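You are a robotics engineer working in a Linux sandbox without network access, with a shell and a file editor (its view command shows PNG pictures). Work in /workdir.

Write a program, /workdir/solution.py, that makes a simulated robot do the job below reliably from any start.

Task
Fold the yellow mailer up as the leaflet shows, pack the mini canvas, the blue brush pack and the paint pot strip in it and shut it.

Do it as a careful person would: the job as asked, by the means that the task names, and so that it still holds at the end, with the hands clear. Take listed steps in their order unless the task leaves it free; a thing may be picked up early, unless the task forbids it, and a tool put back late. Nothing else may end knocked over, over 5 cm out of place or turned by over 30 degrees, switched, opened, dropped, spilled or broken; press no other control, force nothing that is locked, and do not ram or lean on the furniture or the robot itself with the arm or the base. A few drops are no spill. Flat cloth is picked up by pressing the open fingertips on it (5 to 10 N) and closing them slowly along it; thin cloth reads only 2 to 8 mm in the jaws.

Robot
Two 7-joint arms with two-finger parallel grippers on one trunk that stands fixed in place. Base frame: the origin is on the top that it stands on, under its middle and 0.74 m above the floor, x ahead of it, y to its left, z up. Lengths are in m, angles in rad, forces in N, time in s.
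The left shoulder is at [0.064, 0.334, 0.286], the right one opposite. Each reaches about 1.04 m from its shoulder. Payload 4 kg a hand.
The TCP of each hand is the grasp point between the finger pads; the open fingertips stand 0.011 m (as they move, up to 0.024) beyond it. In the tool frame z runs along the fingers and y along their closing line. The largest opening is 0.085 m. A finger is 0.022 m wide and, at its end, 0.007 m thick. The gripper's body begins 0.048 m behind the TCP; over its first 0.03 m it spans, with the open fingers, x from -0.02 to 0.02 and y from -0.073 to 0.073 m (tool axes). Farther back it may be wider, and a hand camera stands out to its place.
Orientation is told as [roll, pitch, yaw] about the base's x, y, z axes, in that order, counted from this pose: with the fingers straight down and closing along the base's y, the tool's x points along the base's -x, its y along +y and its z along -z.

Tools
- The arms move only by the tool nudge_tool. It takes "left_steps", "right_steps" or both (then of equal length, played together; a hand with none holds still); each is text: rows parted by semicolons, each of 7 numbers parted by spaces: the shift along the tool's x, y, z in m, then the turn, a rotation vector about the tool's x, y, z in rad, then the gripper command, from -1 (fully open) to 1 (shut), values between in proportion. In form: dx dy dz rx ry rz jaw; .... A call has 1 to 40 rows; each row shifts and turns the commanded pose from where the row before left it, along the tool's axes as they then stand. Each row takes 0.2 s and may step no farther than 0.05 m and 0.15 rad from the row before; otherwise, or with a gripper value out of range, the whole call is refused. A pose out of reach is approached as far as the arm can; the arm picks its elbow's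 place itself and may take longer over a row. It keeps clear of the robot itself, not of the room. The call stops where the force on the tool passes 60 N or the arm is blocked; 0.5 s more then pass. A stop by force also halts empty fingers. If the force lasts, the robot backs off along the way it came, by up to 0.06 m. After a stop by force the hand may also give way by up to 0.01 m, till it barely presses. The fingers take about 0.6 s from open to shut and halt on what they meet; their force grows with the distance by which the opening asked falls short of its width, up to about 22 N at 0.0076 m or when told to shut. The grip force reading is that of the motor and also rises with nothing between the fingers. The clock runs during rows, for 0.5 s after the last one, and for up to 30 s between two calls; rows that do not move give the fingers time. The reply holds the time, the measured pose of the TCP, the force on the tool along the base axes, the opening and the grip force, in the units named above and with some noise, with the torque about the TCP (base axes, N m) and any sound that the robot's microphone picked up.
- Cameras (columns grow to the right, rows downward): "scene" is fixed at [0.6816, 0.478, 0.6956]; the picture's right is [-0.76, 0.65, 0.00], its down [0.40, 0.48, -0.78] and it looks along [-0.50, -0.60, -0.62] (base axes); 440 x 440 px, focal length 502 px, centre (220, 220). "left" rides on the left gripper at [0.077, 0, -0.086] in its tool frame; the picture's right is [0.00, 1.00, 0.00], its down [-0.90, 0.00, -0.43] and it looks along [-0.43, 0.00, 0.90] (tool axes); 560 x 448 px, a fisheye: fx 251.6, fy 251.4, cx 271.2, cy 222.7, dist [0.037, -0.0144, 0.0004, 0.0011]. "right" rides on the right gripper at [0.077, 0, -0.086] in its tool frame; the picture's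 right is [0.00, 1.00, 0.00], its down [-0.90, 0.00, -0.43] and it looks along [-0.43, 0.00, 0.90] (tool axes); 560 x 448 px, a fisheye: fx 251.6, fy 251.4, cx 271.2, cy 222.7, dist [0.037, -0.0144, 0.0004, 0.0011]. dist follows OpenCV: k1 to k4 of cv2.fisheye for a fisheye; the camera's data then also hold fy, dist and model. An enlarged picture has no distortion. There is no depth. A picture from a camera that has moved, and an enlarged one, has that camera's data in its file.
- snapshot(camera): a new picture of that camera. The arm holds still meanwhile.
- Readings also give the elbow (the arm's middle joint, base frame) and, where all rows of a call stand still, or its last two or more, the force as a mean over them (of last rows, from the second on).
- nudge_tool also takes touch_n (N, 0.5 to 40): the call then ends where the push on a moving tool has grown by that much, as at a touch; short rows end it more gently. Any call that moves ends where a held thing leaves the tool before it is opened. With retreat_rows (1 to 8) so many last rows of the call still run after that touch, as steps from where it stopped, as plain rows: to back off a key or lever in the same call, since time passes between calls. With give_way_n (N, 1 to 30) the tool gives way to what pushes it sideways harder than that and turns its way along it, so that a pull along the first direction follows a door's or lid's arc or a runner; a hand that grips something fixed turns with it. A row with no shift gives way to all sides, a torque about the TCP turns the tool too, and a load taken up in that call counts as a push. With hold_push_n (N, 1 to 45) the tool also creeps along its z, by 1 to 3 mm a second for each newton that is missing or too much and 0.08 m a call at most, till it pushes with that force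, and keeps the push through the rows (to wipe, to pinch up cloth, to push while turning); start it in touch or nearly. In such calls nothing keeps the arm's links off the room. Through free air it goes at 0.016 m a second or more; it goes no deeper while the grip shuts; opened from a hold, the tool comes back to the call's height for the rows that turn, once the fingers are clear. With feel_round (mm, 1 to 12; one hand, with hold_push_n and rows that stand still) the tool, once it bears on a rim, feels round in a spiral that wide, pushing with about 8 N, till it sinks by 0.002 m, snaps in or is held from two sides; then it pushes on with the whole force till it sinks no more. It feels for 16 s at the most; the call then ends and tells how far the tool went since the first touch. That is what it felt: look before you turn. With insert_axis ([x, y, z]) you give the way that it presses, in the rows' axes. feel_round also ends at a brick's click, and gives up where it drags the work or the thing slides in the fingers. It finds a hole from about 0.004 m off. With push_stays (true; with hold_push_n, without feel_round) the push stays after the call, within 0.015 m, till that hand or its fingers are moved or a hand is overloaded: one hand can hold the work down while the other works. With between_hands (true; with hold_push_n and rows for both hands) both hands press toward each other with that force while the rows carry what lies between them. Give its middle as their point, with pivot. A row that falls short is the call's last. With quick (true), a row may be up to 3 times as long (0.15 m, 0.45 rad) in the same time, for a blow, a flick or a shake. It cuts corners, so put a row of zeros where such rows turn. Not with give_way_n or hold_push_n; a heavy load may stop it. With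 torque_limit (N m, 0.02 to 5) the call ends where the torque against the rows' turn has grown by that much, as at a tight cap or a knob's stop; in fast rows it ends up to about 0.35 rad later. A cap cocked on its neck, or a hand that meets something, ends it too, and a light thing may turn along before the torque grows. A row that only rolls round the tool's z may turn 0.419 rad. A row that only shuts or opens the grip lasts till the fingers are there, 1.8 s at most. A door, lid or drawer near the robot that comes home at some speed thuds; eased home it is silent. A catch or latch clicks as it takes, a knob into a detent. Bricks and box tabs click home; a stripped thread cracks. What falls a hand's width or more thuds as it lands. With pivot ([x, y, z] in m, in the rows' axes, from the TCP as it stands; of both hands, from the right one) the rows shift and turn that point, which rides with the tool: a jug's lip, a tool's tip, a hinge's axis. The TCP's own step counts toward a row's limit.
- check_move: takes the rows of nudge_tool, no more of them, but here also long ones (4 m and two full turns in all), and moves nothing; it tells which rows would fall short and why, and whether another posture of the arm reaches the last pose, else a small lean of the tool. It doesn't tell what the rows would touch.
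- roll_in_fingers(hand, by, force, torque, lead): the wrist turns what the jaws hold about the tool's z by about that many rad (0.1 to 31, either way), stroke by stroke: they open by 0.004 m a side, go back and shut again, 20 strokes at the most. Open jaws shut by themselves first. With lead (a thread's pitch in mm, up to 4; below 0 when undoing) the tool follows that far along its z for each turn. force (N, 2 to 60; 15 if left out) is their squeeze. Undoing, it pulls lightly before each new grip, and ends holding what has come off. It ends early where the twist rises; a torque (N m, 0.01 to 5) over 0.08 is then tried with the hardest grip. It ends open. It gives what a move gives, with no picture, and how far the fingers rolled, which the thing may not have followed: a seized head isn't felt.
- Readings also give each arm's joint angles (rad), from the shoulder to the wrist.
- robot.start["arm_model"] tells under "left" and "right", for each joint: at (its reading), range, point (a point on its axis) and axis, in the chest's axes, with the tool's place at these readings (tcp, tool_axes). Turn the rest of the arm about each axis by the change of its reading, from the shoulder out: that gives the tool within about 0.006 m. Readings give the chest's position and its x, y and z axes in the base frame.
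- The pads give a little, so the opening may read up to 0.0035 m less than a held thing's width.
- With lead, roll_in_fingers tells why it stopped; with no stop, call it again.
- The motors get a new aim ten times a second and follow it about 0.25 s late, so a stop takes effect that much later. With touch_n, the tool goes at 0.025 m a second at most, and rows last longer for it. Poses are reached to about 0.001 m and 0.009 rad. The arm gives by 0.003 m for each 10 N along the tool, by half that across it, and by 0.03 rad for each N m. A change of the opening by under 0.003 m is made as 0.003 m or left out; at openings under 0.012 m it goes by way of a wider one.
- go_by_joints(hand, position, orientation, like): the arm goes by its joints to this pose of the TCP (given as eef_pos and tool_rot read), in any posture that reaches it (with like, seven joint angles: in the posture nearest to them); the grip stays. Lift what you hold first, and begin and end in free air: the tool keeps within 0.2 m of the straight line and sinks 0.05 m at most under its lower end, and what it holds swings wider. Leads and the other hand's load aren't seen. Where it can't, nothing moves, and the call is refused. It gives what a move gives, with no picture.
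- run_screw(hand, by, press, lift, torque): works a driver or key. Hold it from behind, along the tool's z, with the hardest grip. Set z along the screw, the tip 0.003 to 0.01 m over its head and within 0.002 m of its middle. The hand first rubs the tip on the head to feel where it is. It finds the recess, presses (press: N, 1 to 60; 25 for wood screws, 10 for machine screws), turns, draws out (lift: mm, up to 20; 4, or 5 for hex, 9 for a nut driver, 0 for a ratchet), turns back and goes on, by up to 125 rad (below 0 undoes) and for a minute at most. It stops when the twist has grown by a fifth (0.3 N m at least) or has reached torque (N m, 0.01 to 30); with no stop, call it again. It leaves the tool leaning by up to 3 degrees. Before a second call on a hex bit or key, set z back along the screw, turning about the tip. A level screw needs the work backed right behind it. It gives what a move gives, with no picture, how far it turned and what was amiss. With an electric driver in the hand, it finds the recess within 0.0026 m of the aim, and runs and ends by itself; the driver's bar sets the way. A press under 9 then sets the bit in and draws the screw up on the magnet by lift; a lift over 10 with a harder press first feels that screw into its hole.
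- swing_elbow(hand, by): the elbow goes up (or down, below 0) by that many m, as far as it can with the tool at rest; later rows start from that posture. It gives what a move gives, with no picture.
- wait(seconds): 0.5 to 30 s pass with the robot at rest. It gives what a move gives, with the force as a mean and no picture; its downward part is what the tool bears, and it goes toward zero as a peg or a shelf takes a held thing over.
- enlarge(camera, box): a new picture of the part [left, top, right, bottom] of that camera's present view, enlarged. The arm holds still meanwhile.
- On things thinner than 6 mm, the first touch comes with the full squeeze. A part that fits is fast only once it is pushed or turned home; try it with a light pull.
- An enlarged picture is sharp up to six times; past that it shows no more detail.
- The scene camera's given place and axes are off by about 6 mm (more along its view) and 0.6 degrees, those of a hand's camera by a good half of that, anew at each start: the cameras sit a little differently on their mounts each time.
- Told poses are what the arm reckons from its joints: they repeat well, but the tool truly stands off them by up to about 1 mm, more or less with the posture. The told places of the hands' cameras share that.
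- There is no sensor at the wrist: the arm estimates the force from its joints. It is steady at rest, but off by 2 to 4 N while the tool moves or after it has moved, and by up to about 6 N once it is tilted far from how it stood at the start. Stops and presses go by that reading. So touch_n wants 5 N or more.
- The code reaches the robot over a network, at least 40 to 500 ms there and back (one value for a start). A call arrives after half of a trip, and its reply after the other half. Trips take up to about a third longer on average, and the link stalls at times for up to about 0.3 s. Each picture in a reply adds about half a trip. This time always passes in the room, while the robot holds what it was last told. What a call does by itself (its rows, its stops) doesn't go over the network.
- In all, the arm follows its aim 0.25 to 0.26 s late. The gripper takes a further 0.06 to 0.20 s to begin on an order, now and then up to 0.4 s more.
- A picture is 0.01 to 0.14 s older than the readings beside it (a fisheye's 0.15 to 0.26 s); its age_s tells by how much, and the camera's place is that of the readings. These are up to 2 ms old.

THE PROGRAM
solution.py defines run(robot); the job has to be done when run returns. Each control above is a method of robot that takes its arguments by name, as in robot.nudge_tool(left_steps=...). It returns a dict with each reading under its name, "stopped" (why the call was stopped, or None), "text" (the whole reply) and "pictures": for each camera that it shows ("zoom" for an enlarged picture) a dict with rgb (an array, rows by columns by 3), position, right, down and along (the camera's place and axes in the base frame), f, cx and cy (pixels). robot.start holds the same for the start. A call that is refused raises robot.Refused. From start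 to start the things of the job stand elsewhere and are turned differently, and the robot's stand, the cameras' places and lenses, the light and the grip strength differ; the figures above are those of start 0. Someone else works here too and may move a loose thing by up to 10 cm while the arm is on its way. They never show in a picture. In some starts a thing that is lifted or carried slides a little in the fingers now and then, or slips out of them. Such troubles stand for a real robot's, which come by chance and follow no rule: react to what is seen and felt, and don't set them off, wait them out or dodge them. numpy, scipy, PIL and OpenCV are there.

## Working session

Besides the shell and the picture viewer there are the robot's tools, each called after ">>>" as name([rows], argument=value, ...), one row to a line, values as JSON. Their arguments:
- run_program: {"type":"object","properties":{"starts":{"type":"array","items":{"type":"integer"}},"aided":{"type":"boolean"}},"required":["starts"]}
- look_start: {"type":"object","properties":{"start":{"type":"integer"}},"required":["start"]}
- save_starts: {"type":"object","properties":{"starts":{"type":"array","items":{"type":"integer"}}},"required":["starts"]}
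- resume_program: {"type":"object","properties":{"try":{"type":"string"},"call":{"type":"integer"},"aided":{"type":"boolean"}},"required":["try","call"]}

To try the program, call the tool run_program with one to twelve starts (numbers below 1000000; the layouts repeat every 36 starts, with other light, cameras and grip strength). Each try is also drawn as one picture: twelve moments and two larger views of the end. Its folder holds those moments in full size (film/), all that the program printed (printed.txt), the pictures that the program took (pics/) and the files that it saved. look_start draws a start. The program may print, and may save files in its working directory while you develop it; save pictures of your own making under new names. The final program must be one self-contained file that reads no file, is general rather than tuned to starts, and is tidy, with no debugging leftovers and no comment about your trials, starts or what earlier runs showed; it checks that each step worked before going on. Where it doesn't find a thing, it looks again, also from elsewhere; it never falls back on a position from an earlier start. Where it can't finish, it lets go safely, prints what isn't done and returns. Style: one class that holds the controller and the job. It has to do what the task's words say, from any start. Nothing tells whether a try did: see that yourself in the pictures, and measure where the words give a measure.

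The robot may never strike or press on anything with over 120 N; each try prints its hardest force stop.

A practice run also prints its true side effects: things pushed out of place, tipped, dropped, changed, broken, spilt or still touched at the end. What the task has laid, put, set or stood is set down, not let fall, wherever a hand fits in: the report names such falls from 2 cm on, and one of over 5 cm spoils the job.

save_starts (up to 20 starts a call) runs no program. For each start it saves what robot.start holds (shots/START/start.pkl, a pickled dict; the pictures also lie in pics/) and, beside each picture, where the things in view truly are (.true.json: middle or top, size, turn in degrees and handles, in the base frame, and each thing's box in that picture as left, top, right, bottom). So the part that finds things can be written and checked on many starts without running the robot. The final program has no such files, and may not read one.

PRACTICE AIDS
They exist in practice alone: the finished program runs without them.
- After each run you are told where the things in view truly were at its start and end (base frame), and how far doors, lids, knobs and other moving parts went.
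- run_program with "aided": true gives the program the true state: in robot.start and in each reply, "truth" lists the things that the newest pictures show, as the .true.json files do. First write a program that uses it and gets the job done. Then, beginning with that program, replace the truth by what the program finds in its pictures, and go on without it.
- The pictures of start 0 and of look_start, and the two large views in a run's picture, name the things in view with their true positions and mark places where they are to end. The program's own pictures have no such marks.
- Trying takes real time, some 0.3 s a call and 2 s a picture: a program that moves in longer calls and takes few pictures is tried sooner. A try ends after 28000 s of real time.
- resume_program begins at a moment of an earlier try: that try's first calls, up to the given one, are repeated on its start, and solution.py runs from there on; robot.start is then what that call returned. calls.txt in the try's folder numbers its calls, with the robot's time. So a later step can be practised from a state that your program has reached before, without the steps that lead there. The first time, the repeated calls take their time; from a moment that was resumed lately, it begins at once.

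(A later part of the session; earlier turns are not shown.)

```bash
cd /workdir; sed -n 700,1060p dev/job.py
```

```text
                places = np.vstack([*via, np.linspace(via[-1] if len(via) else start, goal, 6)[1:]])
                self.move(hand, [moved(pose, start, place) for place in places], step=0.02)
                self.place, via = np.array(goal), ()
            self.move(hand, [(*self.aim[hand][:2], 0.04)] * 2)
            self.rise(hand, 0.20)
            self.locate()
        raise RuntimeError('the mailer could not be slid to its place')

    def fold_tray(self, site):
        self.withdraw('right')
        self.hold_floor('left', 0.0, 0.042, turn(EZ * np.clip(np.pi / 2 - self.place[2], -0.25, 0.25)) @ EY)
        self.crease('right', 'front', self.fold_front_wall, 78, 86)
        self.withdraw('right')
        self.withdraw('left')
        self.slide('right', [0, -0.0645, 0.035], -EX, site)
        for side in (-1, 1):
            hand = HAND[side]
            self.withdraw(hand)
            self.hold_floor(HAND[-side], -side * 0.035, 0.038, -EY)
            self.crease(hand, ('front ear', side), lambda: self.fold_front_ear(side), 75)
            if self.angles['back ear', side] < 75:
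                self.crease(hand, ('back ear', side), lambda: self.fold_back_ear(side, hand, 18), 75)
            self.crease(hand, ('outer', side), lambda: self.bend_side(side), 25, 43)
        self.withdraw('left')
        self.hold_floor('right', -0.025, -0.008, -EY, 0.055, 28)
        self.raise_back_wall()
        self.rise('right', 0.24)
        self.lock_side(-1)
        self.grip('left', 0.03)
        self.rise('left', 0.24)
        self.lock_side(1)
        self.expect({'front': 89.2, 'back': 89.2}, 0.5)
        for hand in SIDE:
            self.withdraw(hand)

    # ---- shutting ----

    @staticmethod
    def on_tuck(lid, tuck, x, depth):
        """A point of the tuck flap and the flap's direction, at these angles of the two creases."""
        flap = tilted(EZ, -EY, lid + tuck)
        return LID_CREASE + x * EX + 0.1247 * tilted(EZ, -EY, lid) + depth * flap, flap

    def tuck_pinch(self, side, lid, tuck, width=0.0):
        tips, flap = self.on_tuck(lid, tuck, side * 0.025, 0.035)
        return self.at(tips, -flap, side * EX, width)

    def hold_tuck(self, side):
        self.approach(HAND[side], self.tuck_pinch(side, -1, 0, 0.06), HIGH)
        self.move(HAND[side], [self.tuck_pinch(side, -1, 0)] * 4)
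        if self.pose(HAND[side])[2] < 0.0015:
            raise RuntimeError('the lid is not in the jaws')

    def fold_wing(self, side):
        """One finger sweeps the wing round, then the jaws squeeze it against the lid."""
        hand, out = HAND[side], side * EX

        def jaws(x, y, width=OPEN):
            along = tilted(-out, -EZ, np.interp(x, [0.055, 0.095, 0.135], [25, 35, 50]))
            return self.at(x * out + (0.0665 + y + width / 2) * EY + 0.145 * EZ, along, EZ, width)

        self.approach(hand, jaws(0.135, 0.028), 0.30)
        angles = np.arange(0, 136, 15)
        behind = np.interp(angles, [0, 90, 135], [0.008, 0.003, -0.008]) - 0.043 * np.sin(angles * DEG)
        self.move(hand, [jaws(0.094 + 0.043 * np.cos(a * DEG), y) for a, y in zip(angles, behind)], step=0.012)
        self.move(hand, [jaws(0.055, 0.0015 - w + gap, w)
                         for w, gap in ((0.065, 0.028), (0.045, 0.014), (0.028, 0.005), (0.018, 0), (0.011, 0))])
        self.call('wait', seconds=3)
        self.move(hand, [jaws(0.055, -0.025, 0.04), jaws(0.06, -0.06), jaws(0.095, -0.06), jaws(0.135, -0.06)], step=0.02)

    def hold_rim(self):
        """Sets both fingertips on the outer edge of a side wall, clear of the lid's way."""
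        self.approach('left', self.at([0.1085, -0.01, 0.083], tilted(-EZ, -EX, 30), EX, 0.06))
        self.press('left', 16)

    def crease_tuck(self):
        path = [self.tuck_pinch(-1, *angles) for angles in np.linspace((-1, 0), (-58, 112), 11)]
        self.move('right', path[1:])
        self.call('wait', seconds=2)
        self.move('right', path[9:4:-1])
        self.grip('right', 0.04)
        self.shift('right', -0.06 * self.aim['right'][1][:, 2])
        self.expect({'lid': -29, 'tuck': 57}, 8)

    def on_corner(self, lid, tuck, gap=0.0):
        """The jaws astride the lid's front edge: one fingertip on the tuck flap, the other on the lid."""
        width, lean = 0.055, 15
        depth = min(0.045, (width * np.cos((lid - lean) * DEG) - 0.002) / np.sin(tuck * DEG))
        point, flap = self.on_tuck(lid, tuck, -0.01, depth)
        tips = point + (HALF + gap) * np.cross(flap, EX) + width / 2 * tilted(EY, EZ, lean)
        return self.at(tips, tilted(-EZ, EY, lean), -EX, width)

    def on_lid(self, lid, reach, lean):
        """The open jaws with the rear fingertip on the lid, this far from its crease."""
        point = LID_CREASE - 0.01 * EX + reach * tilted(EZ, -EY, lid) + HALF * tilted(EY, EZ, lid)
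        return self.at(point - OPEN / 2 * tilted(EY, EZ, lean), tilted(-EZ, EY, lean), -EX, OPEN)

    def tuck_in(self):
        self.approach('right', self.on_corner(-29, 57, gap=0.02), 0.30)
        knots = np.array([(-29, 57), (0, 65), (28, 78), (38, 95), (44, 109), (54, 112), (64, 111)])
        self.move('right', [self.on_corner(*angles) for a, b in zip(knots, knots[1:])
                            for angles in np.linspace(a, b, 6)[1:]], step=0.008)
        self.move('right', [self.on_lid(*values) for values in np.linspace((67, 0.07, 10), (70, 0.08, 0), 5)])
        self.move('right', [self.on_lid(lid, 0.09, 0) for lid in range(73, 90, 4)], step=0.008)
        self.press('right', 6)
        self.call('wait', seconds=10)
        self.expect({'tuck': 90}, 2)

    def shut(self):
        for side in (-1, 1):
            self.withdraw(HAND[side])
            self.hold_tuck(-side)
            self.crease(HAND[side], ('wing', side), lambda: self.fold_wing(side), 85, 97)
            if side < 0:
                self.grip('left', 0.06)
        self.hold_rim()
        self.crease_tuck()
        self.crease('right', 'lid', self.tuck_in, 86)
        for hand in SIDE:
            self.withdraw(hand)

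    # ---- handling the items ----

    def obstacles(self, name):
        """Points of all that a hand must keep off, but for this item."""
        columns = np.vstack([self.cells[::2, ::2][self.tall[::2, ::2]],
                             *(pillar + 0.046 * tilted(EX, EY, a)[:2] for pillar in PILLARS for a in range(0, 360, 20))])
        card = spots(self.place, self.angles, [0.3, 0.65, 1])
        others = [placed(place, lifted(grid((0, 0), np.array(ITEMS[other][:2]) / 2, 0.0065), 0.01).reshape(-1, 3))
                  for other, place in self.items.items() if other != name]
        return cKDTree(np.vstack([*(lifted(columns, z) for z in np.arange(0, 0.28, 0.03)), card[card[:, 2] > 0.01], *others]))

    @staticmethod
    def intrusion(pose, obstacles, load=0.0):
        """How far the hand, and a load of this length, would reach into the obstacles."""
        p, axes, width = pose
        tips = [(x, y * (width / 2 + 0.004), 0.008, 0.008) for x in (-0.006, 0.006) for y in (-1, 1)]
        balls = np.vstack([HULL, *tips, *[(x * load / 2, 0, 0.008, 0.02) for x in (-1, 1) if load]])
        gaps, _ = obstacles.query(p + (balls[:, :3] * [1, 1, -1] + EZ * tip_reach(width)) @ axes.T)
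        return np.maximum(0, balls[:, 3] + 0.008 - gaps).sum()

    def awkwardness(self, hand, pose, obstacles):
        """Grows as the pose comes near the arm's limits or near other things."""
        stretch = np.linalg.norm(pose[0] - WRIST * pose[1][:, 2] - SHOULDER[hand])
        _, bearing, _, yaw, *_ = self.polar(hand, pose)
        return (100 * max(0, 0.275 - stretch, stretch - 0.68) + 200 * self.intrusion(pose, obstacles)
                + 0.1 * abs(yaw) + 5 * max(0, abs(yaw) - 2.4) + max(0, abs(bearing) - 1.4))

    def carry_way(self, name, hand, pose, obstacles):
        """A low way round the obstacles to above the pose; where there is none, a way over them."""
        ends = raised(self.aim[hand], LOW), raised(pose, LOW)
        allowed = max(self.intrusion(end, obstacles, ITEMS[name][0]) for end in ends) + 0.001
        for bulge in (0, -0.06, 0.06, -0.12, 0.12, 0.2):
            way = [ends[0]] + self.swing(hand, *ends, bulge)
            if all(self.intrusion(step, obstacles, ITEMS[name][0]) < allowed for step in way):
                return way
        top = [raised(end, HIGH + 0.03) for end in ends]
        return [top[0], *self.swing(hand, *top), ends[1]]

    def choose(self, plans):
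        """The first of these (hand, way, ...) that its arm can follow."""
        for hand, way, *rest in itertools.islice(plans, 30):
            if self.reaches(hand, way):
                return (hand, way, *rest)
        raise RuntimeError('no hand reaches there')

    @staticmethod
    def grasp(name, place, way, lean, skew):
        """A grip across the item, the camera toward one of its ends; on the strip it takes two pots."""
        width = ITEMS[name][1]
        axes = turn(EZ * (place[2] + way + skew * DEG)) @ tool_axes(tilted(-EZ, EX, lean), EX)
        tips = placed(place, [0.0145 * (name == 'paint pot strip'), 0, 0.003 + FINGER * abs(np.sin(lean * DEG))])
        return tips - tip_reach(width) * axes[:, 2], axes, min(width + 0.03 + abs(skew) * 0.0005, OPEN)

    def plan_grasp(self, name):
        obstacles, candidates = self.obstacles(name), []
        for hand, way, lean, skew in itertools.product(SIDE, (0, np.pi), (0, -15, 15, 25, 35, 45), (0, -20, 20)):
            pose = self.grasp(name, self.items[name], way, lean, skew)
            cost = self.awkwardness(hand, pose, obstacles) + (lean != 0) + abs(lean) / 30 + abs(skew) / 15
            candidates.append((cost, hand, pose, (way, lean, skew)))
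        return self.choose((hand, self.descent(hand, pose, HIGH), style)
                           for _, hand, pose, style in sorted(candidates, key=first))

    def search_item(self, name):
        """Looks the table over for an item, from other places if need be."""
        self.items.pop(name, None)
        for stations in ([(0.35, 0.52, 0), (0.36, 0.17, 0)], [(0.30, 0.68, 60), (0.45, 0.3, -40), (0.25, 0.1, -60)]):
            for hand in SIDE:
                self.park(hand)
            self.find_items([name], self.views(stations))
            if name in self.items:
                return
        raise RuntimeError('the %s was not found' % name)

    def pick(self, name):
        """Takes an item off the table; returns the hand, its hold on the item at the origin, and whether it leans."""
        for _ in range(6):
            if name not in self.items:
                self.search_item(name)
            for hand in SIDE:
                self.park(hand)
            hand, way, style = self.plan_grasp(name)
            self.travel(hand, raised(way[-1], 0.12), HIGH)
            likeness, place = self.find(name, self.snapshot(hand), self.items[name], 0.12)
            before = self.items.pop(name)
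            if likeness < 0.65:
                continue
            self.items[name] = place
            if np.linalg.norm([*(place - before)[:2], 0.1 * wrap(place[2] - before[2])]) > 0.025:
                continue
            pose = self.grasp(name, place, *style)
            self.move(hand, [raised(pose, 0.12), raised(pose, pose[0][2] + 0.022)])
            if not self.move(hand, [pose], step=0.005, touch_n=10):
                self.grip(hand, 0)
                self.shift(hand, EZ * 0.02, step=0.01)
                if self.holds(hand, name):
                    del self.items[name]
                    return hand, moved((*pose[:2], 0), place + [0, 0, style[2] * DEG], np.zeros(3)), style[1] != 0
                self.grip(hand, pose[2])
        raise RuntimeError('the %s could not be picked up' % name)

    def holds(self, hand, name):
        return abs(self.pose(hand)[2] - ITEMS[name][1]) < 0.006

    def set_down(self, hand, name, pose, gap):
        self.move(hand, [raised(pose, pose[0][2] + 0.03), raised(pose, pose[0][2] + 0.012)], step=0.03)
        self.shift(hand, -EZ * 0.018, step=0.004, touch_n=6)
        held = self.holds(hand, name)
        self.grip(hand, ITEMS[name][1] + gap)
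        self.rise(hand, 0.15)
        return held

    def plan_spot(self, name, hand, hold):
        """A bare spot outside the working zone from which the item can be taken by an upright hand."""
        obstacles, candidates = self.obstacles(name), []
        others = self.footprint([self.corners(*item) for item in self.items.items()], 0.03)
        room = cv2.distanceTransform(np.uint8(self.free & ~self.zone & ~others), cv2.DIST_L2, 5) * CELL
        spine = [[x * (ITEMS[name][0] - ITEMS[name][1]) / 2, 0, 0] for x in (-1, 0, 1)]
        for centre in self.cells[::4, ::4][room[::4, ::4] > ITEMS[name][1] / 2 + 0.015]:
            for yaw in np.arange(0, 360, 45) * DEG:
                place = np.r_[centre, yaw]
                spare = sample(room, self.pixels(placed(place, spine))[None]).min() - ITEMS[name][1] / 2
                if spare > 0.015 and centre[0] > 0.12:
                    cost = np.linalg.norm(centre - self.aim[hand][0][:2]) * 2 + 30 * max(0, 0.04 - spare)
                    candidates.append((cost, place))
        rated, plans = [], []
        for cost, place in sorted(candidates, key=first)[:1500]:
            later = min(self.awkwardness(taker, self.grasp(name, place, way, 0, 0), obstacles)
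                        for taker in SIDE for way in (0, np.pi))
            rated.append((cost + later + self.awkwardness(hand, moved(hold, np.zeros(3), place), obstacles), place))
        for cost, place in sorted(rated, key=first)[:60]:
            pose = moved(hold, np.zeros(3), place)
            way = self.carry_way(name, hand, pose, obstacles)
            plans.append((cost + 6 * way[0][0][2], hand, way + [pose], place))
        return self.choose(plan[1:] for plan in sorted(plans, key=first))

    def put_aside(self, name, hand, hold):
        _, way, place = self.plan_spot(name, hand, hold)
        self.move(hand, way[:-1])
        if self.set_down(hand, name, way[-1], 0.025):
            self.items[name] = place

    def clear(self, route):
        """Moves the items out of the way that the flat mailer will take and off the place where it is folded."""
        sweep = [rim for a, b in zip(route, route[1:]) for place in np.linspace(a, b, 8) for rim in rims(place, self.angles)]
        hands = placed(route[-1], [[x, y, 0] for x, y in ((0.31, 0.04), (-0.31, 0.04), (-0.31, -0.04), (0.31, -0.04))])
        self.zone = self.footprint(sweep + [hands], 0.02)
        for name in list(ITEMS) * 3:
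            if name not in self.items:
                self.search_item(name)
            if (self.footprint([self.corners(name, self.items[name])]) & self.zone).any():
                self.put_aside(name, *self.pick(name)[:2])

    def put_in(self, name, hand, hold, base):
        """Carries the item round the lid and sets it down in the middle of the box; tells whether it lies there."""
        camera = -EY if name == 'mini canvas' else -SIDE[hand] * EX
        yaw = self.place[2] + np.arctan2(camera[1], camera[0]) - np.arctan2(hold[1][1, 0], hold[1][0, 0])
        goal = np.r_[placed(self.place, [0, -0.002, 0])[:2], yaw]
        pose = moved((hold[0] + EZ * base, *hold[1:]), np.zeros(3), goal)
        x, y, _ = (self.aim[hand][0] - pose[0]) @ turn(EZ * self.place[2])
        via = np.array([np.copysign(0.27, x), -0.01, 0]) if y > -0.1 else np.array([np.clip(x, -0.2, 0.2), -0.17, 0])
        via = (np.r_[placed(self.place, via)[:2], LOW], *pose[1:])
        self.move(hand, self.carry_way(name, hand, via, self.obstacles(name)))
        self.move(hand, [raised(via, 0.13), raised(pose, 0.13)])
        if not self.holds(hand, name):
            return False
        self.set_down(hand, name, pose, 0.008)
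        likeness, place = self.find(name, self.snapshot(hand), goal, 0.02, base)
        print(name, likeness, place - goal)
        self.move(hand, [raised((*via[:2], OPEN), 0.15)])
        return True

    def pack(self):
        base = 0.003
        for name, size in ITEMS.items():
            for _ in range(6):
                hand, hold, leaning = self.pick(name)
                if leaning:
                    self.put_aside(name, hand, hold)
                    continue
                self.locate()
                if self.put_in(name, hand, hold, base):
                    break
            else:
                raise RuntimeError('the %s could not be packed' % name)
            base += size[2]

    # ---- bringing the flat mailer to the working place ----

    def drag(self, goal):
        """Presses on the flat card and drags it, stroke by stroke; it follows by a good half of each."""
        for _ in range(10):
            way = goal[:2] - self.place[:2]
            if np.linalg.norm(way) < 0.012:
                return
            stroke = np.r_[way * min(1.7, 0.12 / np.linalg.norm(way)), 0]
            points = placed(self.place, [[0, y, 0.008] for y in np.arange(-0.08, 0.2, 0.02)]) - 0.2 * stroke
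            tips = points[np.argmin(abs(points[:, 0] + stroke[0] / 2 - 0.25))]
            hand = 'left' if tips[1] + stroke[1] / 2 < 0 else 'right'
            self.park(HAND[-SIDE[hand]])
            self.approach(hand, (tips + EZ * tip_reach(0), tool_axes(-EZ, EX), 0.0))
            self.press(hand, 10)
            self.shift(hand, stroke, step=0.015, hold_push_n=10)
            self.place = self.place + 0.55 * stroke
            self.rise(hand, 0.20)
            self.locate()
        raise RuntimeError('the flat mailer could not be dragged to its place')

    def plan_route(self):
        """The places that the flat mailer goes through, the last being where it is folded, its lid toward the robot."""
        site = np.array([min(0.38, self.edge - 0.02), -0.14, np.pi / 2])
        if abs(wrap(self.place[2] - site[2])) < 40 * DEG:
            return [self.place, np.r_[site[:2], self.place[2]], site]
        centre = np.array([0.30, -0.06])
        yaws = np.linspace(site[2] + wrap(self.place[2] - site[2] + 1) - 1 - 2 * np.pi * (wrap(self.place[2] - site[2] + 1) > 1), site[2], 13)
        return [self.place] + [np.r_[placed([*centre, yaw], [0, -0.097, 0])[:2], yaw] for yaw in yaws] + [site]

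    def turn_round(self, route):
        """Folds a back ear up and turns the flat mailer by it."""
        self.withdraw('right')
        self.hold_floor('left', -0.035, 0.038, EY)
        self.crease('right', ('back ear', 1), lambda: self.fold_back_ear(1, 'right', -18), 75)
        self.park('left')
        self.slide('right', [0.0998, 0.10, 0.03], EY, route[-1], route[2:-1])

    def work(self):
        self.survey()
        route = self.plan_route()
        self.clear(route)
        self.drag(route[1])
        if len(route) > 3:
            self.turn_round(route)
        self.fold_tray(route[-1])
        self.slide('right', [-0.1, -0.005, 0.045], -EY, [min(0.30, self.edge - 0.07), -0.24, np.pi / 2])
        self.zone = self.footprint(rims(self.place, self.angles), 0.12)
        self.pack()
        self.shut()
```

```bash
cd /workdir; cat dev/harness.py dev/state.py dev/s.sh dev/f.sh dev/l.sh dev/z.sh dev/mont.py; cat solution.py; ls runs | tail -20; cat dev/kin.py | head -80
```

```text
import sys, pickle, os, re, time, traceback
sys.path.insert(0,'/workdir/dev')
import numpy as np
from job import *
import job
np.set_printoptions(precision=4,suppress=True,linewidth=200)
NAME={'front':'front wall','back':'back wall','lid':'lid','tuck':'tuck flap'}
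for sd,w in ((1,'right'),(-1,'left')):
    NAME.update({('front ear',sd):w+' front ear',('back ear',sd):w+' back ear',('outer',sd):w+' outer wall',('top',sd):w+' wall top',('inner',sd):w+' inner wall',('wing',sd):w+' lid wing'})
KEEP=('aim','clicks','mounts','place','angles','slack','items','free','tall','zone','edge')
def short(n): return ''.join(w[0] for w in NAME[n].split())
import cv2, glob
def pack_reply(r):
    r=dict(r)
    if 'pictures' in r: r['pictures']={k:dict(p,rgb=cv2.imencode('.png',np.asarray(p['rgb'],np.uint8))[1]) for k,p in r['pictures'].items()}
    return r
def unpack_reply(r):
    r=dict(r)
    if 'pictures' in r: r['pictures']={k:dict(p,rgb=cv2.imdecode(p['rgb'],1)) for k,p in r['pictures'].items()}
    return r
def stream(run):
    f=open(sorted(glob.glob('/workdir/runs/%s*'%run))[-1]+'/replies.pkl','rb'); out=[]
    while True:
        try: out.append(pickle.load(f))
        except EOFError: return out
class Ended(BaseException): pass
class Tape:
    """Records replies; replays the first n of an earlier run."""
    def __init__(s,robot,run=None,n=0):
        s.robot=robot; s.rec=stream(run) if run else None; s.n=n; s.i=0
        s.Refused=robot.Refused if robot else KeyError
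        s.start=unpack_reply(s.rec[0][1]) if run else robot.start
        s.f=open('replies.pkl','wb') if robot else None
        s.put('start',pack_reply(s.start))
    def put(s,*x):
        if s.f: pickle.dump(x,s.f); s.f.flush()
    def __getattr__(s,name):
        def f(**k):
            if s.i<s.n:
                if s.i+1>=len(s.rec): raise Ended()
                s.i+=1; nm,r=s.rec[s.i][:2]
                if nm!=name: raise Ended('replay differs at %d: %s, was %s'%(s.i,name,nm))
                s.put(*s.rec[s.i]); return unpack_reply(r)
            if not s.robot: raise Ended()
            r=getattr(s.robot,name)(**k); s.i+=1; s.put(name,pack_reply(r),k); return r
        return f
class Dev(Packer):
    cheat=False
    def __init__(s,robot,run=None,n=0):
        robot=Tape(robot,run,n)
        s.T={}; s.seen={}; s.f=open('log.txt','w'); s.n=0; s.t0=time.time(); s.rec=[]; s.states={}
        job.print=lambda *a: s.log('PRINT',*a)
        super().__init__(robot); s.take(robot.start)
    def log(s,*a): print(*a,file=s.f,flush=True)
    def take(s,r):
        if 'truth' in r:
            s.seen={t['name'].replace('yellow mailer ',''):t for t in r['truth']}; s.T.update(s.seen)
    def where(s,k=2):
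        fr=sys._getframe(2); names=[]
        while fr and fr.f_code.co_name!='run':
            if fr.f_code.co_name not in ('move','shift','call','<lambda>','<listcomp>','<genexpr>','locate','snapshot','travel','work','go','crease'): names.append(fr.f_code.co_name)
            fr=fr.f_back
        return '<'.join(names[:k])
    def call(s,name,**k):
        r=super().call(name,**k); s.take(r); s.n+=1
        o='%d %.0f %s'%(s.n,s.state['t'],s.where()); A=turn(EZ*s.place[2])
        for h in ('left','right'):
            if h+'_steps' in k and name=='nudge_tool':
                p,R,w=s.pose(h); a=sys._getframe(1).f_locals.get('part',[s.aim[h]])[-1]
                tip=A.T@(p+R[:,2]*tip_reach(w)-[*s.place[:2],0])
                o+=' %s tip%s e%s F%s w%.1f'%(h[0].upper(),np.round(tip*1000).astype(int),np.round(A.T@(p-a[0])*1000).astype(int),np.round(A.T@r[h+'_contact_force']).astype(int),w*1000)
        if name!='nudge_tool': o+=' '+name
        if r.get('stopped'): o+=' STOP '+r['stopped'][:110]
        ex=[l[:200] for l in r['text'].split('\n') if not l.startswith(('t:','left_','right_','left joints','right joints','chest','stop')) and l.strip()]
        if ex and name not in('snapshot','enlarge'): o+=' '+str(ex)
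        An={''.join(w[0] for w in n.split()):round(t['now']) for n,t in s.seen.items() if 'now' in t}
        old=getattr(s,'A',{}); ch={n:v for n,v in An.items() if abs(v-old.get(n,0))>=2}; s.A={**old,**ch}
        if ch: o+=' '+' '.join('%s=%d'%kv for kv in ch.items())
        m=s.seen.get('yellow mailer'); mm=m and (round(m['centre'][0]*1000),round(m['centre'][1]*1000),round(m['yaw']),m['tilt'])
        if mm and mm!=getattr(s,'mm',None): o+=' box%s'%(mm,); s.mm=mm
        for n in ITEMS:
            t=s.seen.get(n); v=t and np.array([*(np.array(t['centre'])*1000),t['yaw'],t['tilt']]).round().astype(int)
            if t and (not hasattr(s,n) or abs(v-getattr(s,n)).max()>2): o+=' %s%s'%(n.split()[1],v); setattr(s,n,v)
        s.log(re.sub(' +',' ',o).replace('[ ','['))
        return r
    def truth(s):
        m=s.T.get('yellow mailer')
        if not m: return None,{}
        pl=np.r_[m['centre'][:2],m['yaw']*DEG]
        f=s.seen.get('front wall') or s.seen.get('back wall')
        return pl,{n:s.T[t]['now'] for n,t in NAME.items() if t in s.T}
    def fit(s,pictures,cameras=()):
        before=dict(place=s.place,angles=dict(s.angles),slack=dict(s.slack),mounts=dict(s.mounts))
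        k=super().fit(pictures,cameras); pl,an=s.truth()
        if pl is not None:
            e=(s.place-pl); e=np.r_[e[:2]@turn(EZ*pl[2])[:2,:2]*1000,wrap(e[2])/DEG]
            s.log('FIT',s.where(3),k,np.round(e,1),' '.join('%s %d/%d'%(short(n),round(s.angles[n]),round(an[n])) for n in an if abs(an[n]-s.angles[n])>3))
            if s.cheat: s.place=pl; s.angles={**s.angles,**{n:v for n,v in an.items() if n in s.slack}}
        else: s.log('FIT',s.where(3),k,np.round(s.place*[1000,1000,1/DEG],1),' '.join('%s %d'%(short(n),round(s.angles[n])) for n in s.slack if s.slack[n]>1))
        return k
    def measure(s,name,expected):
        s.costs=[]; a=super().measure(name,expected); s.log('MEASURE',name,round(a),'true',s.T.get(NAME[name],{}).get('now'),[int(c-min(s.costs)) for c in s.costs]); return a
    def mismatch(s,*a):
        c=super().mismatch(*a); s.costs.append(c); return c
    def find(s,name,picture,centre,half,base=0.0):
        l,p=super().find(name,picture,centre,half,base); t=s.T.get(name)
        if l>0.5: s.log('FIND',name,'%.2f'%l,np.round(p*[1000,1000,1/DEG]),t and np.round(np.r_[(p[:2]-t['centre'][:2])*1000,(p[2]/DEG-t['yaw']+90)%180-90]))
        return l,p
    def choose(s,c):
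        r=super().choose(c); s.log('CHOSE',r[0],np.round(r[1][-1][0],3),r[2:],'n',len(r[1]),'top %.2f'%max(p[0][2] for p in r[1])); return r
    def go(s,f=None):
        try: (f or s.work)(); s.log('DONE')
        except (Exception,Ended) as e: s.log('FAILED',traceback.format_exc()[-900:])
        s.log('real',round(time.time()-s.t0))
    def load(s,run,n):
        d=pickle.load(open('/workdir/dev/states/%s_%d.pkl'%(run,n),'rb'))
        for a in KEEP: setattr(s,a,d[a])
        s.robot.start=dict(s.robot.start,pictures=d['pictures']); s.n=n; s.T=d['T']
        s.take(s.state)
    def angs(s,*names):
        s.log('   ANG',' '.join('%s=%.1f'%(short(n),s.T[NAME[n]]['now']) for n in names if NAME[n] in s.T))
import sys,os; sys.path.insert(0,'/workdir/dev')
from harness import *
run=sys.argv[1]; ns=[int(a) for a in sys.argv[2:]]
os.makedirs('/tmp/rep',exist_ok=True); os.chdir('/tmp/rep')
class D(Dev):
    def call(s,name,**k):
        if s.n in ns:
            pickle.dump(dict({a:getattr(s,a) for a in KEEP},T=s.T,pictures=s.robot.start['pictures']),open('/workdir/dev/states/%s_%d.pkl'%(run,s.n),'wb'))
        return super().call(name,**k)
s=D(None,run,max(ns)); s.cheat='truth' in s.robot.start and not os.environ.get('NOCHEAT'); s.go()
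os.system('tail -4 log.txt')
#!/bin/bash
# s.sh run-prefix : summary (only notable lines)
for d in /workdir/runs/$1*; do echo "== $d"; python3 - $d/log.txt ${2:-40} <<'P'
import sys,re
out=[];last=''
for l in open(sys.argv[1]):
    l=l.rstrip()
    m=re.match(r'(\d+) (\d+) ',l)
    if m: last=m.group(1)
    if l.startswith('FIT'):
        v=re.search(r'\[(.*?)\]',l); e=[abs(float(x)) for x in v.group(1).split()]
        big=[x for x in re.findall(r'(\w+) (-?\d+)/(-?\d+)',l) if abs(int(x[1])-int(x[2]))>9]
        if (max(e[:2])>2.8 or e[2]>1.2 or big) and max(e)<80: out.append(last+' '+l)
    elif l.startswith('MEAS'):
        m=re.search(r' (-?\d+) true (\S+)',l)
        if m.group(2)!='None' and (abs(float(m.group(1))-float(m.group(2)))>6 or float(m.group(1))<25): out.append(last+' '+l)
    elif l.startswith('FIND'):
        m=re.search(r'(0\.\d\d) \[.*?\] \[(.*?)\]',l)
        if m and float(m.group(1))>0.64 and (float(m.group(1))<0.72 or max(abs(float(x)) for x in m.group(2).split())>4): out.append(last+' '+l)
    elif re.match(r'CHOSE|PRINT|DONE|real|\w*Error|harness\.|robot\.|\w*Refused',l): out.append(last+' '+re.sub(r'3\.14\d+|array|np.float64','',l))
    elif 'STOP' in l and 'set_down' not in l and not ('rise' in l and 'left the tool' in l) or 'out of reach' in l or 'thud' in l: out.append(l)
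print('\n'.join(x[:170] for x in out[-int(sys.argv[2]):]))
P
done
f(){ grep -v -e "snapshot$" -e "enlarge$" /workdir/runs/$1/log.txt | awk -v a=$2 -v b=$3 '/^[0-9]/{n=$1} n>=a && n<=b' | cut -c1-${4:-170}; }
#!/bin/bash
# l.sh [n lines] [run glob]
d=$(ls -d /workdir/runs/*$2 | tail -1); echo $d
grep -v -e 'snapshot$' -e 'enlarge$' -e 'wait$' -E -e '^[0-9]+ [0-9]+ (rise|hover|approach|park|withdraw)[^ ]* [LR] tip[^w]*w[0-9.]*$' $d/log.txt | grep -v 'every row is in reach' | cut -c1-${W:-200} | tail -${1:-70}
#!/bin/bash
d=$(ls -d /workdir/runs/* | tail -1); python /workdir/dev/mont.py ${1:-3} ${2:-440} $(ls $d/pics/*zoom.png | tail -${3:-6})
import sys
from PIL import Image, ImageDraw
def mont(fs,out,cols=3,w=None):
    ims=[Image.open(f).convert('RGB') for f in fs]
    if w: ims=[i.resize((w,int(i.height*w/i.width)),Image.LANCZOS) for i in ims]
    W=max(i.width for i in ims);H=max(i.height for i in ims)
    M=Image.new('RGB',(W*min(cols,len(ims)),H*((len(ims)+cols-1)//cols)))
    for k,(i,f) in enumerate(zip(ims,fs)):
        ImageDraw.Draw(i).text((3,3),f.split('/')[-1],fill=(255,0,0))
        M.paste(i,((k%cols)*W,(k//cols)*H))
    M.save(out)
if __name__=='__main__':
    mont(sys.argv[3:],'/tmp/m.png',int(sys.argv[1]),int(sys.argv[2]) or None)
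import sys; sys.path.insert(0,'/workdir/dev')
from harness import *
def run(robot):
    Dev(robot).go()
026_start19
027_start19
028_start19
029_start19
030_start19
031_start19
032_start19
033_start19
034_start19
035_start14
036_start7
037_start14
037_start7
038_start7
039_start7
040_start7
041_start1
041_start12
041_start14
041_start7
import numpy as np
def rot(axis,a):
    x,y,z=axis; c,s=np.cos(a),np.sin(a); t=1-c
    return np.array([[c+x*x*t,x*y*t-z*s,x*z*t+y*s],[x*y*t+z*s,c+y*y*t,y*z*t-x*s],[x*z*t-y*s,y*z*t+x*s,c+z*z*t]])
def logr(R):
    v=0.5*np.array([R[2,1]-R[1,2],R[0,2]-R[2,0],R[1,0]-R[0,1]]); s=np.linalg.norm(v); c=(np.trace(R)-1)/2
    if s<1e-6 and c<0:
        a=(R+np.eye(3))/2; k=np.argmax(np.diag(a)); return np.pi*a[k]/np.sqrt(a[k,k])
    return v*(np.arctan2(s,c)/s if s>1e-9 else 1)
class Arm:
    def __init__(s,m,chest):
        s.at=np.array(m['at']); s.lim=np.array(m['range']); s.pt=np.array(m['point'])+chest
        s.ax=np.array(m['axis']); s.ax/=np.linalg.norm(s.ax,axis=1)[:,None]
        s.tcp=np.array(m['tcp'])+chest; u,_,v=np.linalg.svd(np.array(m['tool_axes']).T); s.R=u@v
    def fk(s,q):
        R=np.eye(3); t=np.zeros(3); P=[];A=[]
        for i in range(7):
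            P.append(R@s.pt[i]+t); A.append(R@s.ax[i])
            Q=rot(s.ax[i],q[i]-s.at[i]); t=t+R@(s.pt[i]-Q@s.pt[i]); R=R@Q
        return R@s.tcp+t,R@s.R,np.array(P),np.array(A)
    def ik(s,p,R,q,it=40,center=0.0):
        q=np.array(q,float); mid=s.lim.mean(1); half=(s.lim[:,1]-s.lim[:,0])/2
        for k in range(it):
            pp,RR,P,A=s.fk(q)
            e=np.r_[p-pp,0.3*logr(R@RR.T)]
            J=np.vstack([np.cross(A,pp-P).T,0.3*A.T])
            Ji=J.T@np.linalg.inv(J@J.T+1e-5*np.eye(6))
            dq=Ji@e
            if center and k<it-8:
                g=-((q-mid)/half)**7/half
                dq+=center*(g-Ji@(J@g))
            elif np.linalg.norm(e)<2e-5: break
            q=np.clip(q+dq*min(1,0.4/(np.abs(dq).max()+1e-9)),s.lim[:,0],s.lim[:,1])
        return q,np.linalg.norm(e)
    def margin(s,q): return np.minimum(q-s.lim[:,0],s.lim[:,1]-q).min()
```

```bash
cd /workdir; cp dev/job.py dev/job_v2.py; . dev/f.sh; f 041_start7 205 262 200; echo; f 041_start12 205 262 200
```

```text
207 367 approach<lift_edge L tip[278 1 8] e[1 0 0] F[0 1 2] w0.0
208 369 lift_edge<bend_side L tip[270 0 0] e[5 0 3] F[10 -1 10] w0.0
209 371 lift_edge<bend_side L tip[257 0 43] e[6 0 0] F[9 -1 5] w0.0 riw=20 rwt=15
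210 375 bend_side<fold_tray L tip[112 0 53] e[0 0 -1] F[4 0 2] w0.0 rwt=1 row=81 riw=12 low=42 box(379, -150, 92, 0)
211 377 bend_side<fold_tray wait
212 380 bend_side<fold_tray L tip[221 0 60] e[1 0 0] F[-1 -1 1] w0.0 row=40
213 381 rise<fold_tray L tip[220 0 178] e[0 0 -1] F[-1 -2 1] w0.0
FIT measure<measure<fold_tray 273 [-1.7  0.7 -0.5] rwt 6/1 riw 6/12 lwt 7/2 liw 8/15
MEASURE ('outer', 1) 41 true 40.1 [0, 12150, 9388, 5935, 1911, 30, 1254, 2383, 3705, 5134, 6498, 7367, 7797, 8312]
217 383 rise<hover L tip[232 3 299] e[0 0 0] F[-1 -1 1] w0.0
218 388 hover<withdraw L tip[299 -10 309] e[0 -1 0] F[0 -2 1] w84.8
219 390 rise<approach R tip[-23 39 190] e[0 1 1] F[1 -2 -1] w84.8
220 391 approach<hold_floor R tip[-26 -9 179] e[0 -1 -1] F[1 -2 2] w54.7
FIT approach<hold_floor<fold_tray 397 [-0.4  0.8 -0.3] rwt 6/1 riw 5/12 lwt 7/2 liw 8/15
224 394 approach<hold_floor R tip[-25 -8 9] e[0 0 1] F[0 -1 2] w54.7
225 397 press<hold_floor R tip[-24 -8 2] e[1 0 -6] F[-1 5 28] w56.3
226 399 approach<raise_back_wall L tip[100 117 177] e[0 1 -1] F[0 -1 2] w40.0 box(380, -150, 92, 0)
FIT approach<raise_back_wall<fold_tray 281 [-0.8  1.7 -0.4] rwt 7/1 riw 6/12 lwt 8/2 liw 9/15
230 402 approach<raise_back_wall L tip[100 115 47] e[0 -1 -1] F[2 -1 3] w40.0
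231 403 raise_back_wall<fold_tray L tip[100 115 47] e[1 -1 -1] F[2 -1 2] w2.9
232 411 raise_back_wall<fold_tray L tip[104 36 69] e[4 3 8] F[11 8 18] w3.5 bw=55 box(389, -150, 88, 0)
FIT measure<measure<raise_back_wall 166 [-1.6  1.7  0.5] rwt 6/1 riw 8/12 lwt 8/2 liw 9/15
MEASURE back 57 true 55.1 [0, 27902, 23295, 18055, 12905, 7723, 2690, 1155, 5784, 9615, 12921, 17943, 28869, 36058]
236 414 raise_back_wall<fold_tray L tip[101 14 50] e[1 2 5] F[5 7 12] w3.2 bw=87
FIT measure<measure<raise_back_wall 136 [-0.9  2.1  0.6] rbe 88/91 rwt 6/1 riw 7/12 lwt 8/2 liw 9/15
MEASURE back 88 true 87.0 [0, 20288, 20082, 17837, 15757, 13824, 11853, 9650, 7593, 3899, 697, 6702, 10984, 13507]
240 416 rise<fold_tray R tip[-28 3 36] e[-4 3 -183] F[0 1 0] w54.4 STOP stopped in row 3 (right hand): the held thing left the tool; the commanded pose is now the measured one bw=83 box(396, -156, 89,
241 418 rise<fold_tray R tip[-24 0 219] e[1 0 0] F[-1 -1 -1] w54.4 rbe=88 row=38 bw=85 box(392, -155, 87, 1)
242 422 approach<roll_side R tip[-256 0 226] e[0 0 1] F[-3 -3 0] w54.4 box(391, -155, 87, 2)
244 422 approach<roll_side snapshot box(391, -156, 87, 2)
FIT approach<roll_side<lock_side 223 [ 3.4  3.2 -0.6] riw 3/12 lwt 8/2 liw 10/15
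246 425 approach<roll_side R tip[-255 1 81] e[0 1 -1] F[-3 -2 1] w54.4
247 431 roll_side<lock_side R tip[-86 1 26] e[-3 1 3] F[-6 -1 15] w49.9 liw=64 low=90 lwt=97 box(392, -152, 87, 0)
248 433 roll_side<lock_side R tip[-101 3 29] e[4 3 -1] F[11 0 3] w49.3 liw=67 rbe=85 box(391, -166, 86, 0)
249 434 grip<roll_side R tip[-101 3 29] e[4 3 -1] F[11 0 3] w49.3
250 441 grip<roll_side R tip[-94 5 29] e[11 5 -1] F[3 -1 0] w49.3 lwt=95 box(389, -160, 86, 1)
251 442 lock_side<fold_tray R tip[-99 2 20] e[2 2 7] F[6 4 24] w52.8 liw=69 box(391, -162, 86, 0)
252 445 press<lock_side R tip[-98 2 21] e[2 2 7] F[6 3 19] w52.5
253 457 lock_side<fold_tray R tip[-98 2 21] e[2 2 9] F[8 1 19] w52.0 liw=74 lwt=91 box(392, -162, 86, 0)
254 459 press<lock_side R tip[-98 2 18] e[2 2 6] F[7 3 24] w53.1 box(392, -161, 86, 0)
255 471 lock_side<fold_tray R tip[-99 1 11] e[1 1 6] F[4 3 25] w51.5 liw=102 lwt=72 box(393, -161, 86, 0)
256 473 press<lock_side R tip[-99 1 10] e[1 1 5] F[5 3 30] w51.5 box(393, -160, 86, 0)
257 485 lock_side<fold_tray R tip[-99 0 10] e[1 0 15] F[5 2 30] w51.5
FAILED Traceback (most recent call last):
  File "/workdir/dev/harness.py", line 112, in go
    try: (f or s.work)(); s.log('DONE')
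         ~~~~~~~~~~~~~^^
  File "/workdir/dev/job.py", line 1052, in work
    self.fold_tray(route[-1])
    ~~~~~~~~~~~~~~^^^^^^^^^^^
  File "/workdir/dev/job.py", line 727, in fold_tray
    self.lock_side(-1)
    ~~~~~~~~~~~~~~^^^^
  File "/workdir/dev/job.py", line 689, in lock_side
    raise RuntimeError('the tabs of a side wall did not click home')
RuntimeError: the tabs of a side wall did not click home

real 727

205 354 rise<hover L tip[231 1 299] e[1 -1 0] F[1 2 0] w0.0
206 357 hover<withdraw L tip[299 -39 308] e[-1 0 -1] F[-1 -1 0] w84.8
207 358 rise<approach R tip[-26 39 75] e[0 1 -113] F[2 -1 2] w84.8 STOP stopped in row 3 (right hand): the held thing left the tool; the commanded pose is now the measured one
208 359 rise<approach R tip[-26 38 189] e[0 1 0] F[0 1 3] w84.8
209 360 approach<hold_floor R tip[-26 -9 179] e[-1 -1 -1] F[3 1 1] w54.8
FIT approach<hold_floor<fold_tray 340 [0.3 1.3 0.4] rwt 5/1 riw 8/14 lwt 8/2 liw 7/16
213 364 approach<hold_floor R tip[-25 -8 9] e[0 0 1] F[2 0 4] w54.8
214 366 press<hold_floor R tip[-25 -8 2] e[0 0 -6] F[2 5 27] w56.8
215 369 approach<raise_back_wall L tip[99 116 178] e[0 0 0] F[0 0 1] w40.0
FIT approach<raise_back_wall<fold_tray 231 [-0.1  1.   0.3] rbe 86/89 rwt 5/1 riw 7/14 lwt 8/2 liw 6/16
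219 372 approach<raise_back_wall L tip[100 115 47] e[1 -1 -1] F[0 1 0] w40.0
220 374 raise_back_wall<fold_tray L tip[100 115 46] e[0 -1 -1] F[1 1 -1] w2.8
221 381 raise_back_wall<fold_tray L tip[103 35 67] e[3 2 6] F[9 7 15] w3.6 bw=56 box(352, -147, 87, 0)
FIT measure<measure<raise_back_wall 126 [ 1.3  1.9 -0.5] rbe 86/89 rwt 5/1 riw 6/14 lwt 7/2 liw 6/16
MEASURE back 57 true 56.5 [0, 27670, 23210, 18466, 13573, 8700, 3983, 1184, 6748, 11299, 14823, 21002, 29628, 37428]
225 385 raise_back_wall<fold_tray L tip[99 14 49] e[-1 2 4] F[3 6 7] w2.8 bw=86 box(353, -147, 86, 0)
FIT measure<measure<raise_back_wall 117 [2.3 1.6 0.1] rbe 86/90 rwt 5/1 riw 6/14 lwt 11/2 liw 8/16
MEASURE back 87 true 86.2 [0, 21508, 20917, 19595, 17572, 15054, 13379, 10968, 9129, 3900, 1870, 8019, 12238, 15576]
229 388 rise<fold_tray R tip[-32 1 38] e[-6 2 -182] F[-1 1 1] w54.0 STOP stopped in row 2 (right hand): the held thing left the tool; the commanded pose is now the measured one rbe=88 bw=81 box(358, -
230 389 rise<fold_tray R tip[-26 -1 219] e[0 1 -1] F[0 0 1] w54.0 row=39 box(357, -151, 84, 4)
231 394 approach<roll_side R tip[-256 1 226] e[0 1 1] F[2 1 1] w54.0 box(355, -151, 84, 3)
FIT approach<roll_side<lock_side 190 [ 3.4  0.4 -0.8] riw 2/14 low 37/41 lwt 8/2 liw 6/16
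235 397 approach<roll_side R tip[-254 0 81] e[1 0 0] F[3 1 2] w54.0
236 404 roll_side<lock_side R tip[-86 1 27] e[-2 1 4] F[-7 3 14] w51.2 liw=68 low=90 lwt=90 lbe=93 lfe=93 box(356, -147, 84, 0)
237 406 roll_side<lock_side R tip[-101 2 30] e[4 2 1] F[11 4 3] w48.4 liw=78 lwt=88 lbe=89 rbe=85 lfe=90 box(355, -160, 84, 1)
238 407 grip<roll_side R tip[-101 2 30] e[4 2 1] F[11 4 3] w48.4
239 414 grip<roll_side R tip[-95 4 30] e[10 4 0] F[4 2 1] w48.4 liw=80 lwt=86 box(354, -155, 83, 1)
240 415 lock_side<fold_tray R tip[-99 1 19] e[1 1 6] F[4 4 20] w48.4 liw=103 lwt=71 box(356, -156, 84, 1)
241 418 press<lock_side R tip[-99 1 18] e[1 1 5] F[4 3 19] w47.2 liw=110 lwt=69
242 430 lock_side<fold_tray R tip[-98 0 14] e[2 0 5] F[3 3 17] w48.0 lwt=71 box(356, -154, 84, 1)
243 432 press<lock_side R tip[-98 0 12] e[2 0 3] F[4 4 23] w48.8 liw=107 lwt=73
244 444 lock_side<fold_tray R tip[-98 0 10] e[2 0 11] F[5 5 24] w49.6 ['heard: click, click'] liw=100 lwt=80 box(356, -154, 84, 0)
245 446 press<lock_side R tip[-98 0 10] e[2 0 10] F[5 6 30] w49.6
246 449 press<lock_side R tip[-97 0 10] e[2 0 15] F[5 6 30] w49.6 rbe=87 box(357, -154, 84, 0)
247 450 grip<fold_tray L tip[97 17 52] e[-3 -3 6] F[1 0 -1] w30.0
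248 452 rise<fold_tray L tip[102 20 224] e[2 -1 7] F[0 0 -3] w30.0 bw=86 fw=88
249 455 approach<roll_side L tip[256 0 226] e[0 0 1] F[0 2 -1] w54.8 box(358, -154, 84, 0)
FIT approach<roll_side<lock_side 167 [ 1.1  1.  -0.6] rwt 4/1 riw 6/14 lwt 92/80 liw 88/100
253 458 approach<roll_side L tip[255 0 80] e[0 0 -1] F[0 3 1] w54.8
254 465 roll_side<lock_side L tip[84 0 25] e[0 0 3] F[3 -1 8] w49.2 riw=62 row=90 rwt=99 rbe=90 box(358, -155, 84, 0)
255 468 roll_side<lock_side L tip[94 -1 36] e[-10 -1 9] F[5 0 2] w19.6 STOP stopped in row 6 (left hand): the held thing left the tool; the commanded pose is now the measured one rwt=89 riw=76 box(358
256 469 roll_side<lock_side L tip[95 -1 36] e[-10 -1 9] F[-6 2 13] w19.6 box(359, -154, 83, 0)
257 470 grip<roll_side L tip[95 -1 36] e[-10 -1 9] F[-6 2 13] w19.6
258 472 grip<roll_side L tip[95 -1 37] e[-9 -1 10] F[1 1 0] w16.4 rwt=69 riw=109 box(359, -155, 83, 0)
259 474 lock_side<fold_tray L tip[100 0 9] e[-1 0 -1] F[1 -2 0] w16.4
260 476 press<lock_side L tip[98 -1 7] e[-2 -1 -3] F[4 0 18] w16.4
261 479 lock_side<fold_tray L tip[97 -1 5] e[-3 -1 8] F[3 2 17] w16.0 ['heard: click, click'] riw=91 rwt=89 bw=88
262 481 press<lock_side L tip[97 -2 5] e[-3 -2 7] F[4 2 25] w16.0 rwt=91
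```

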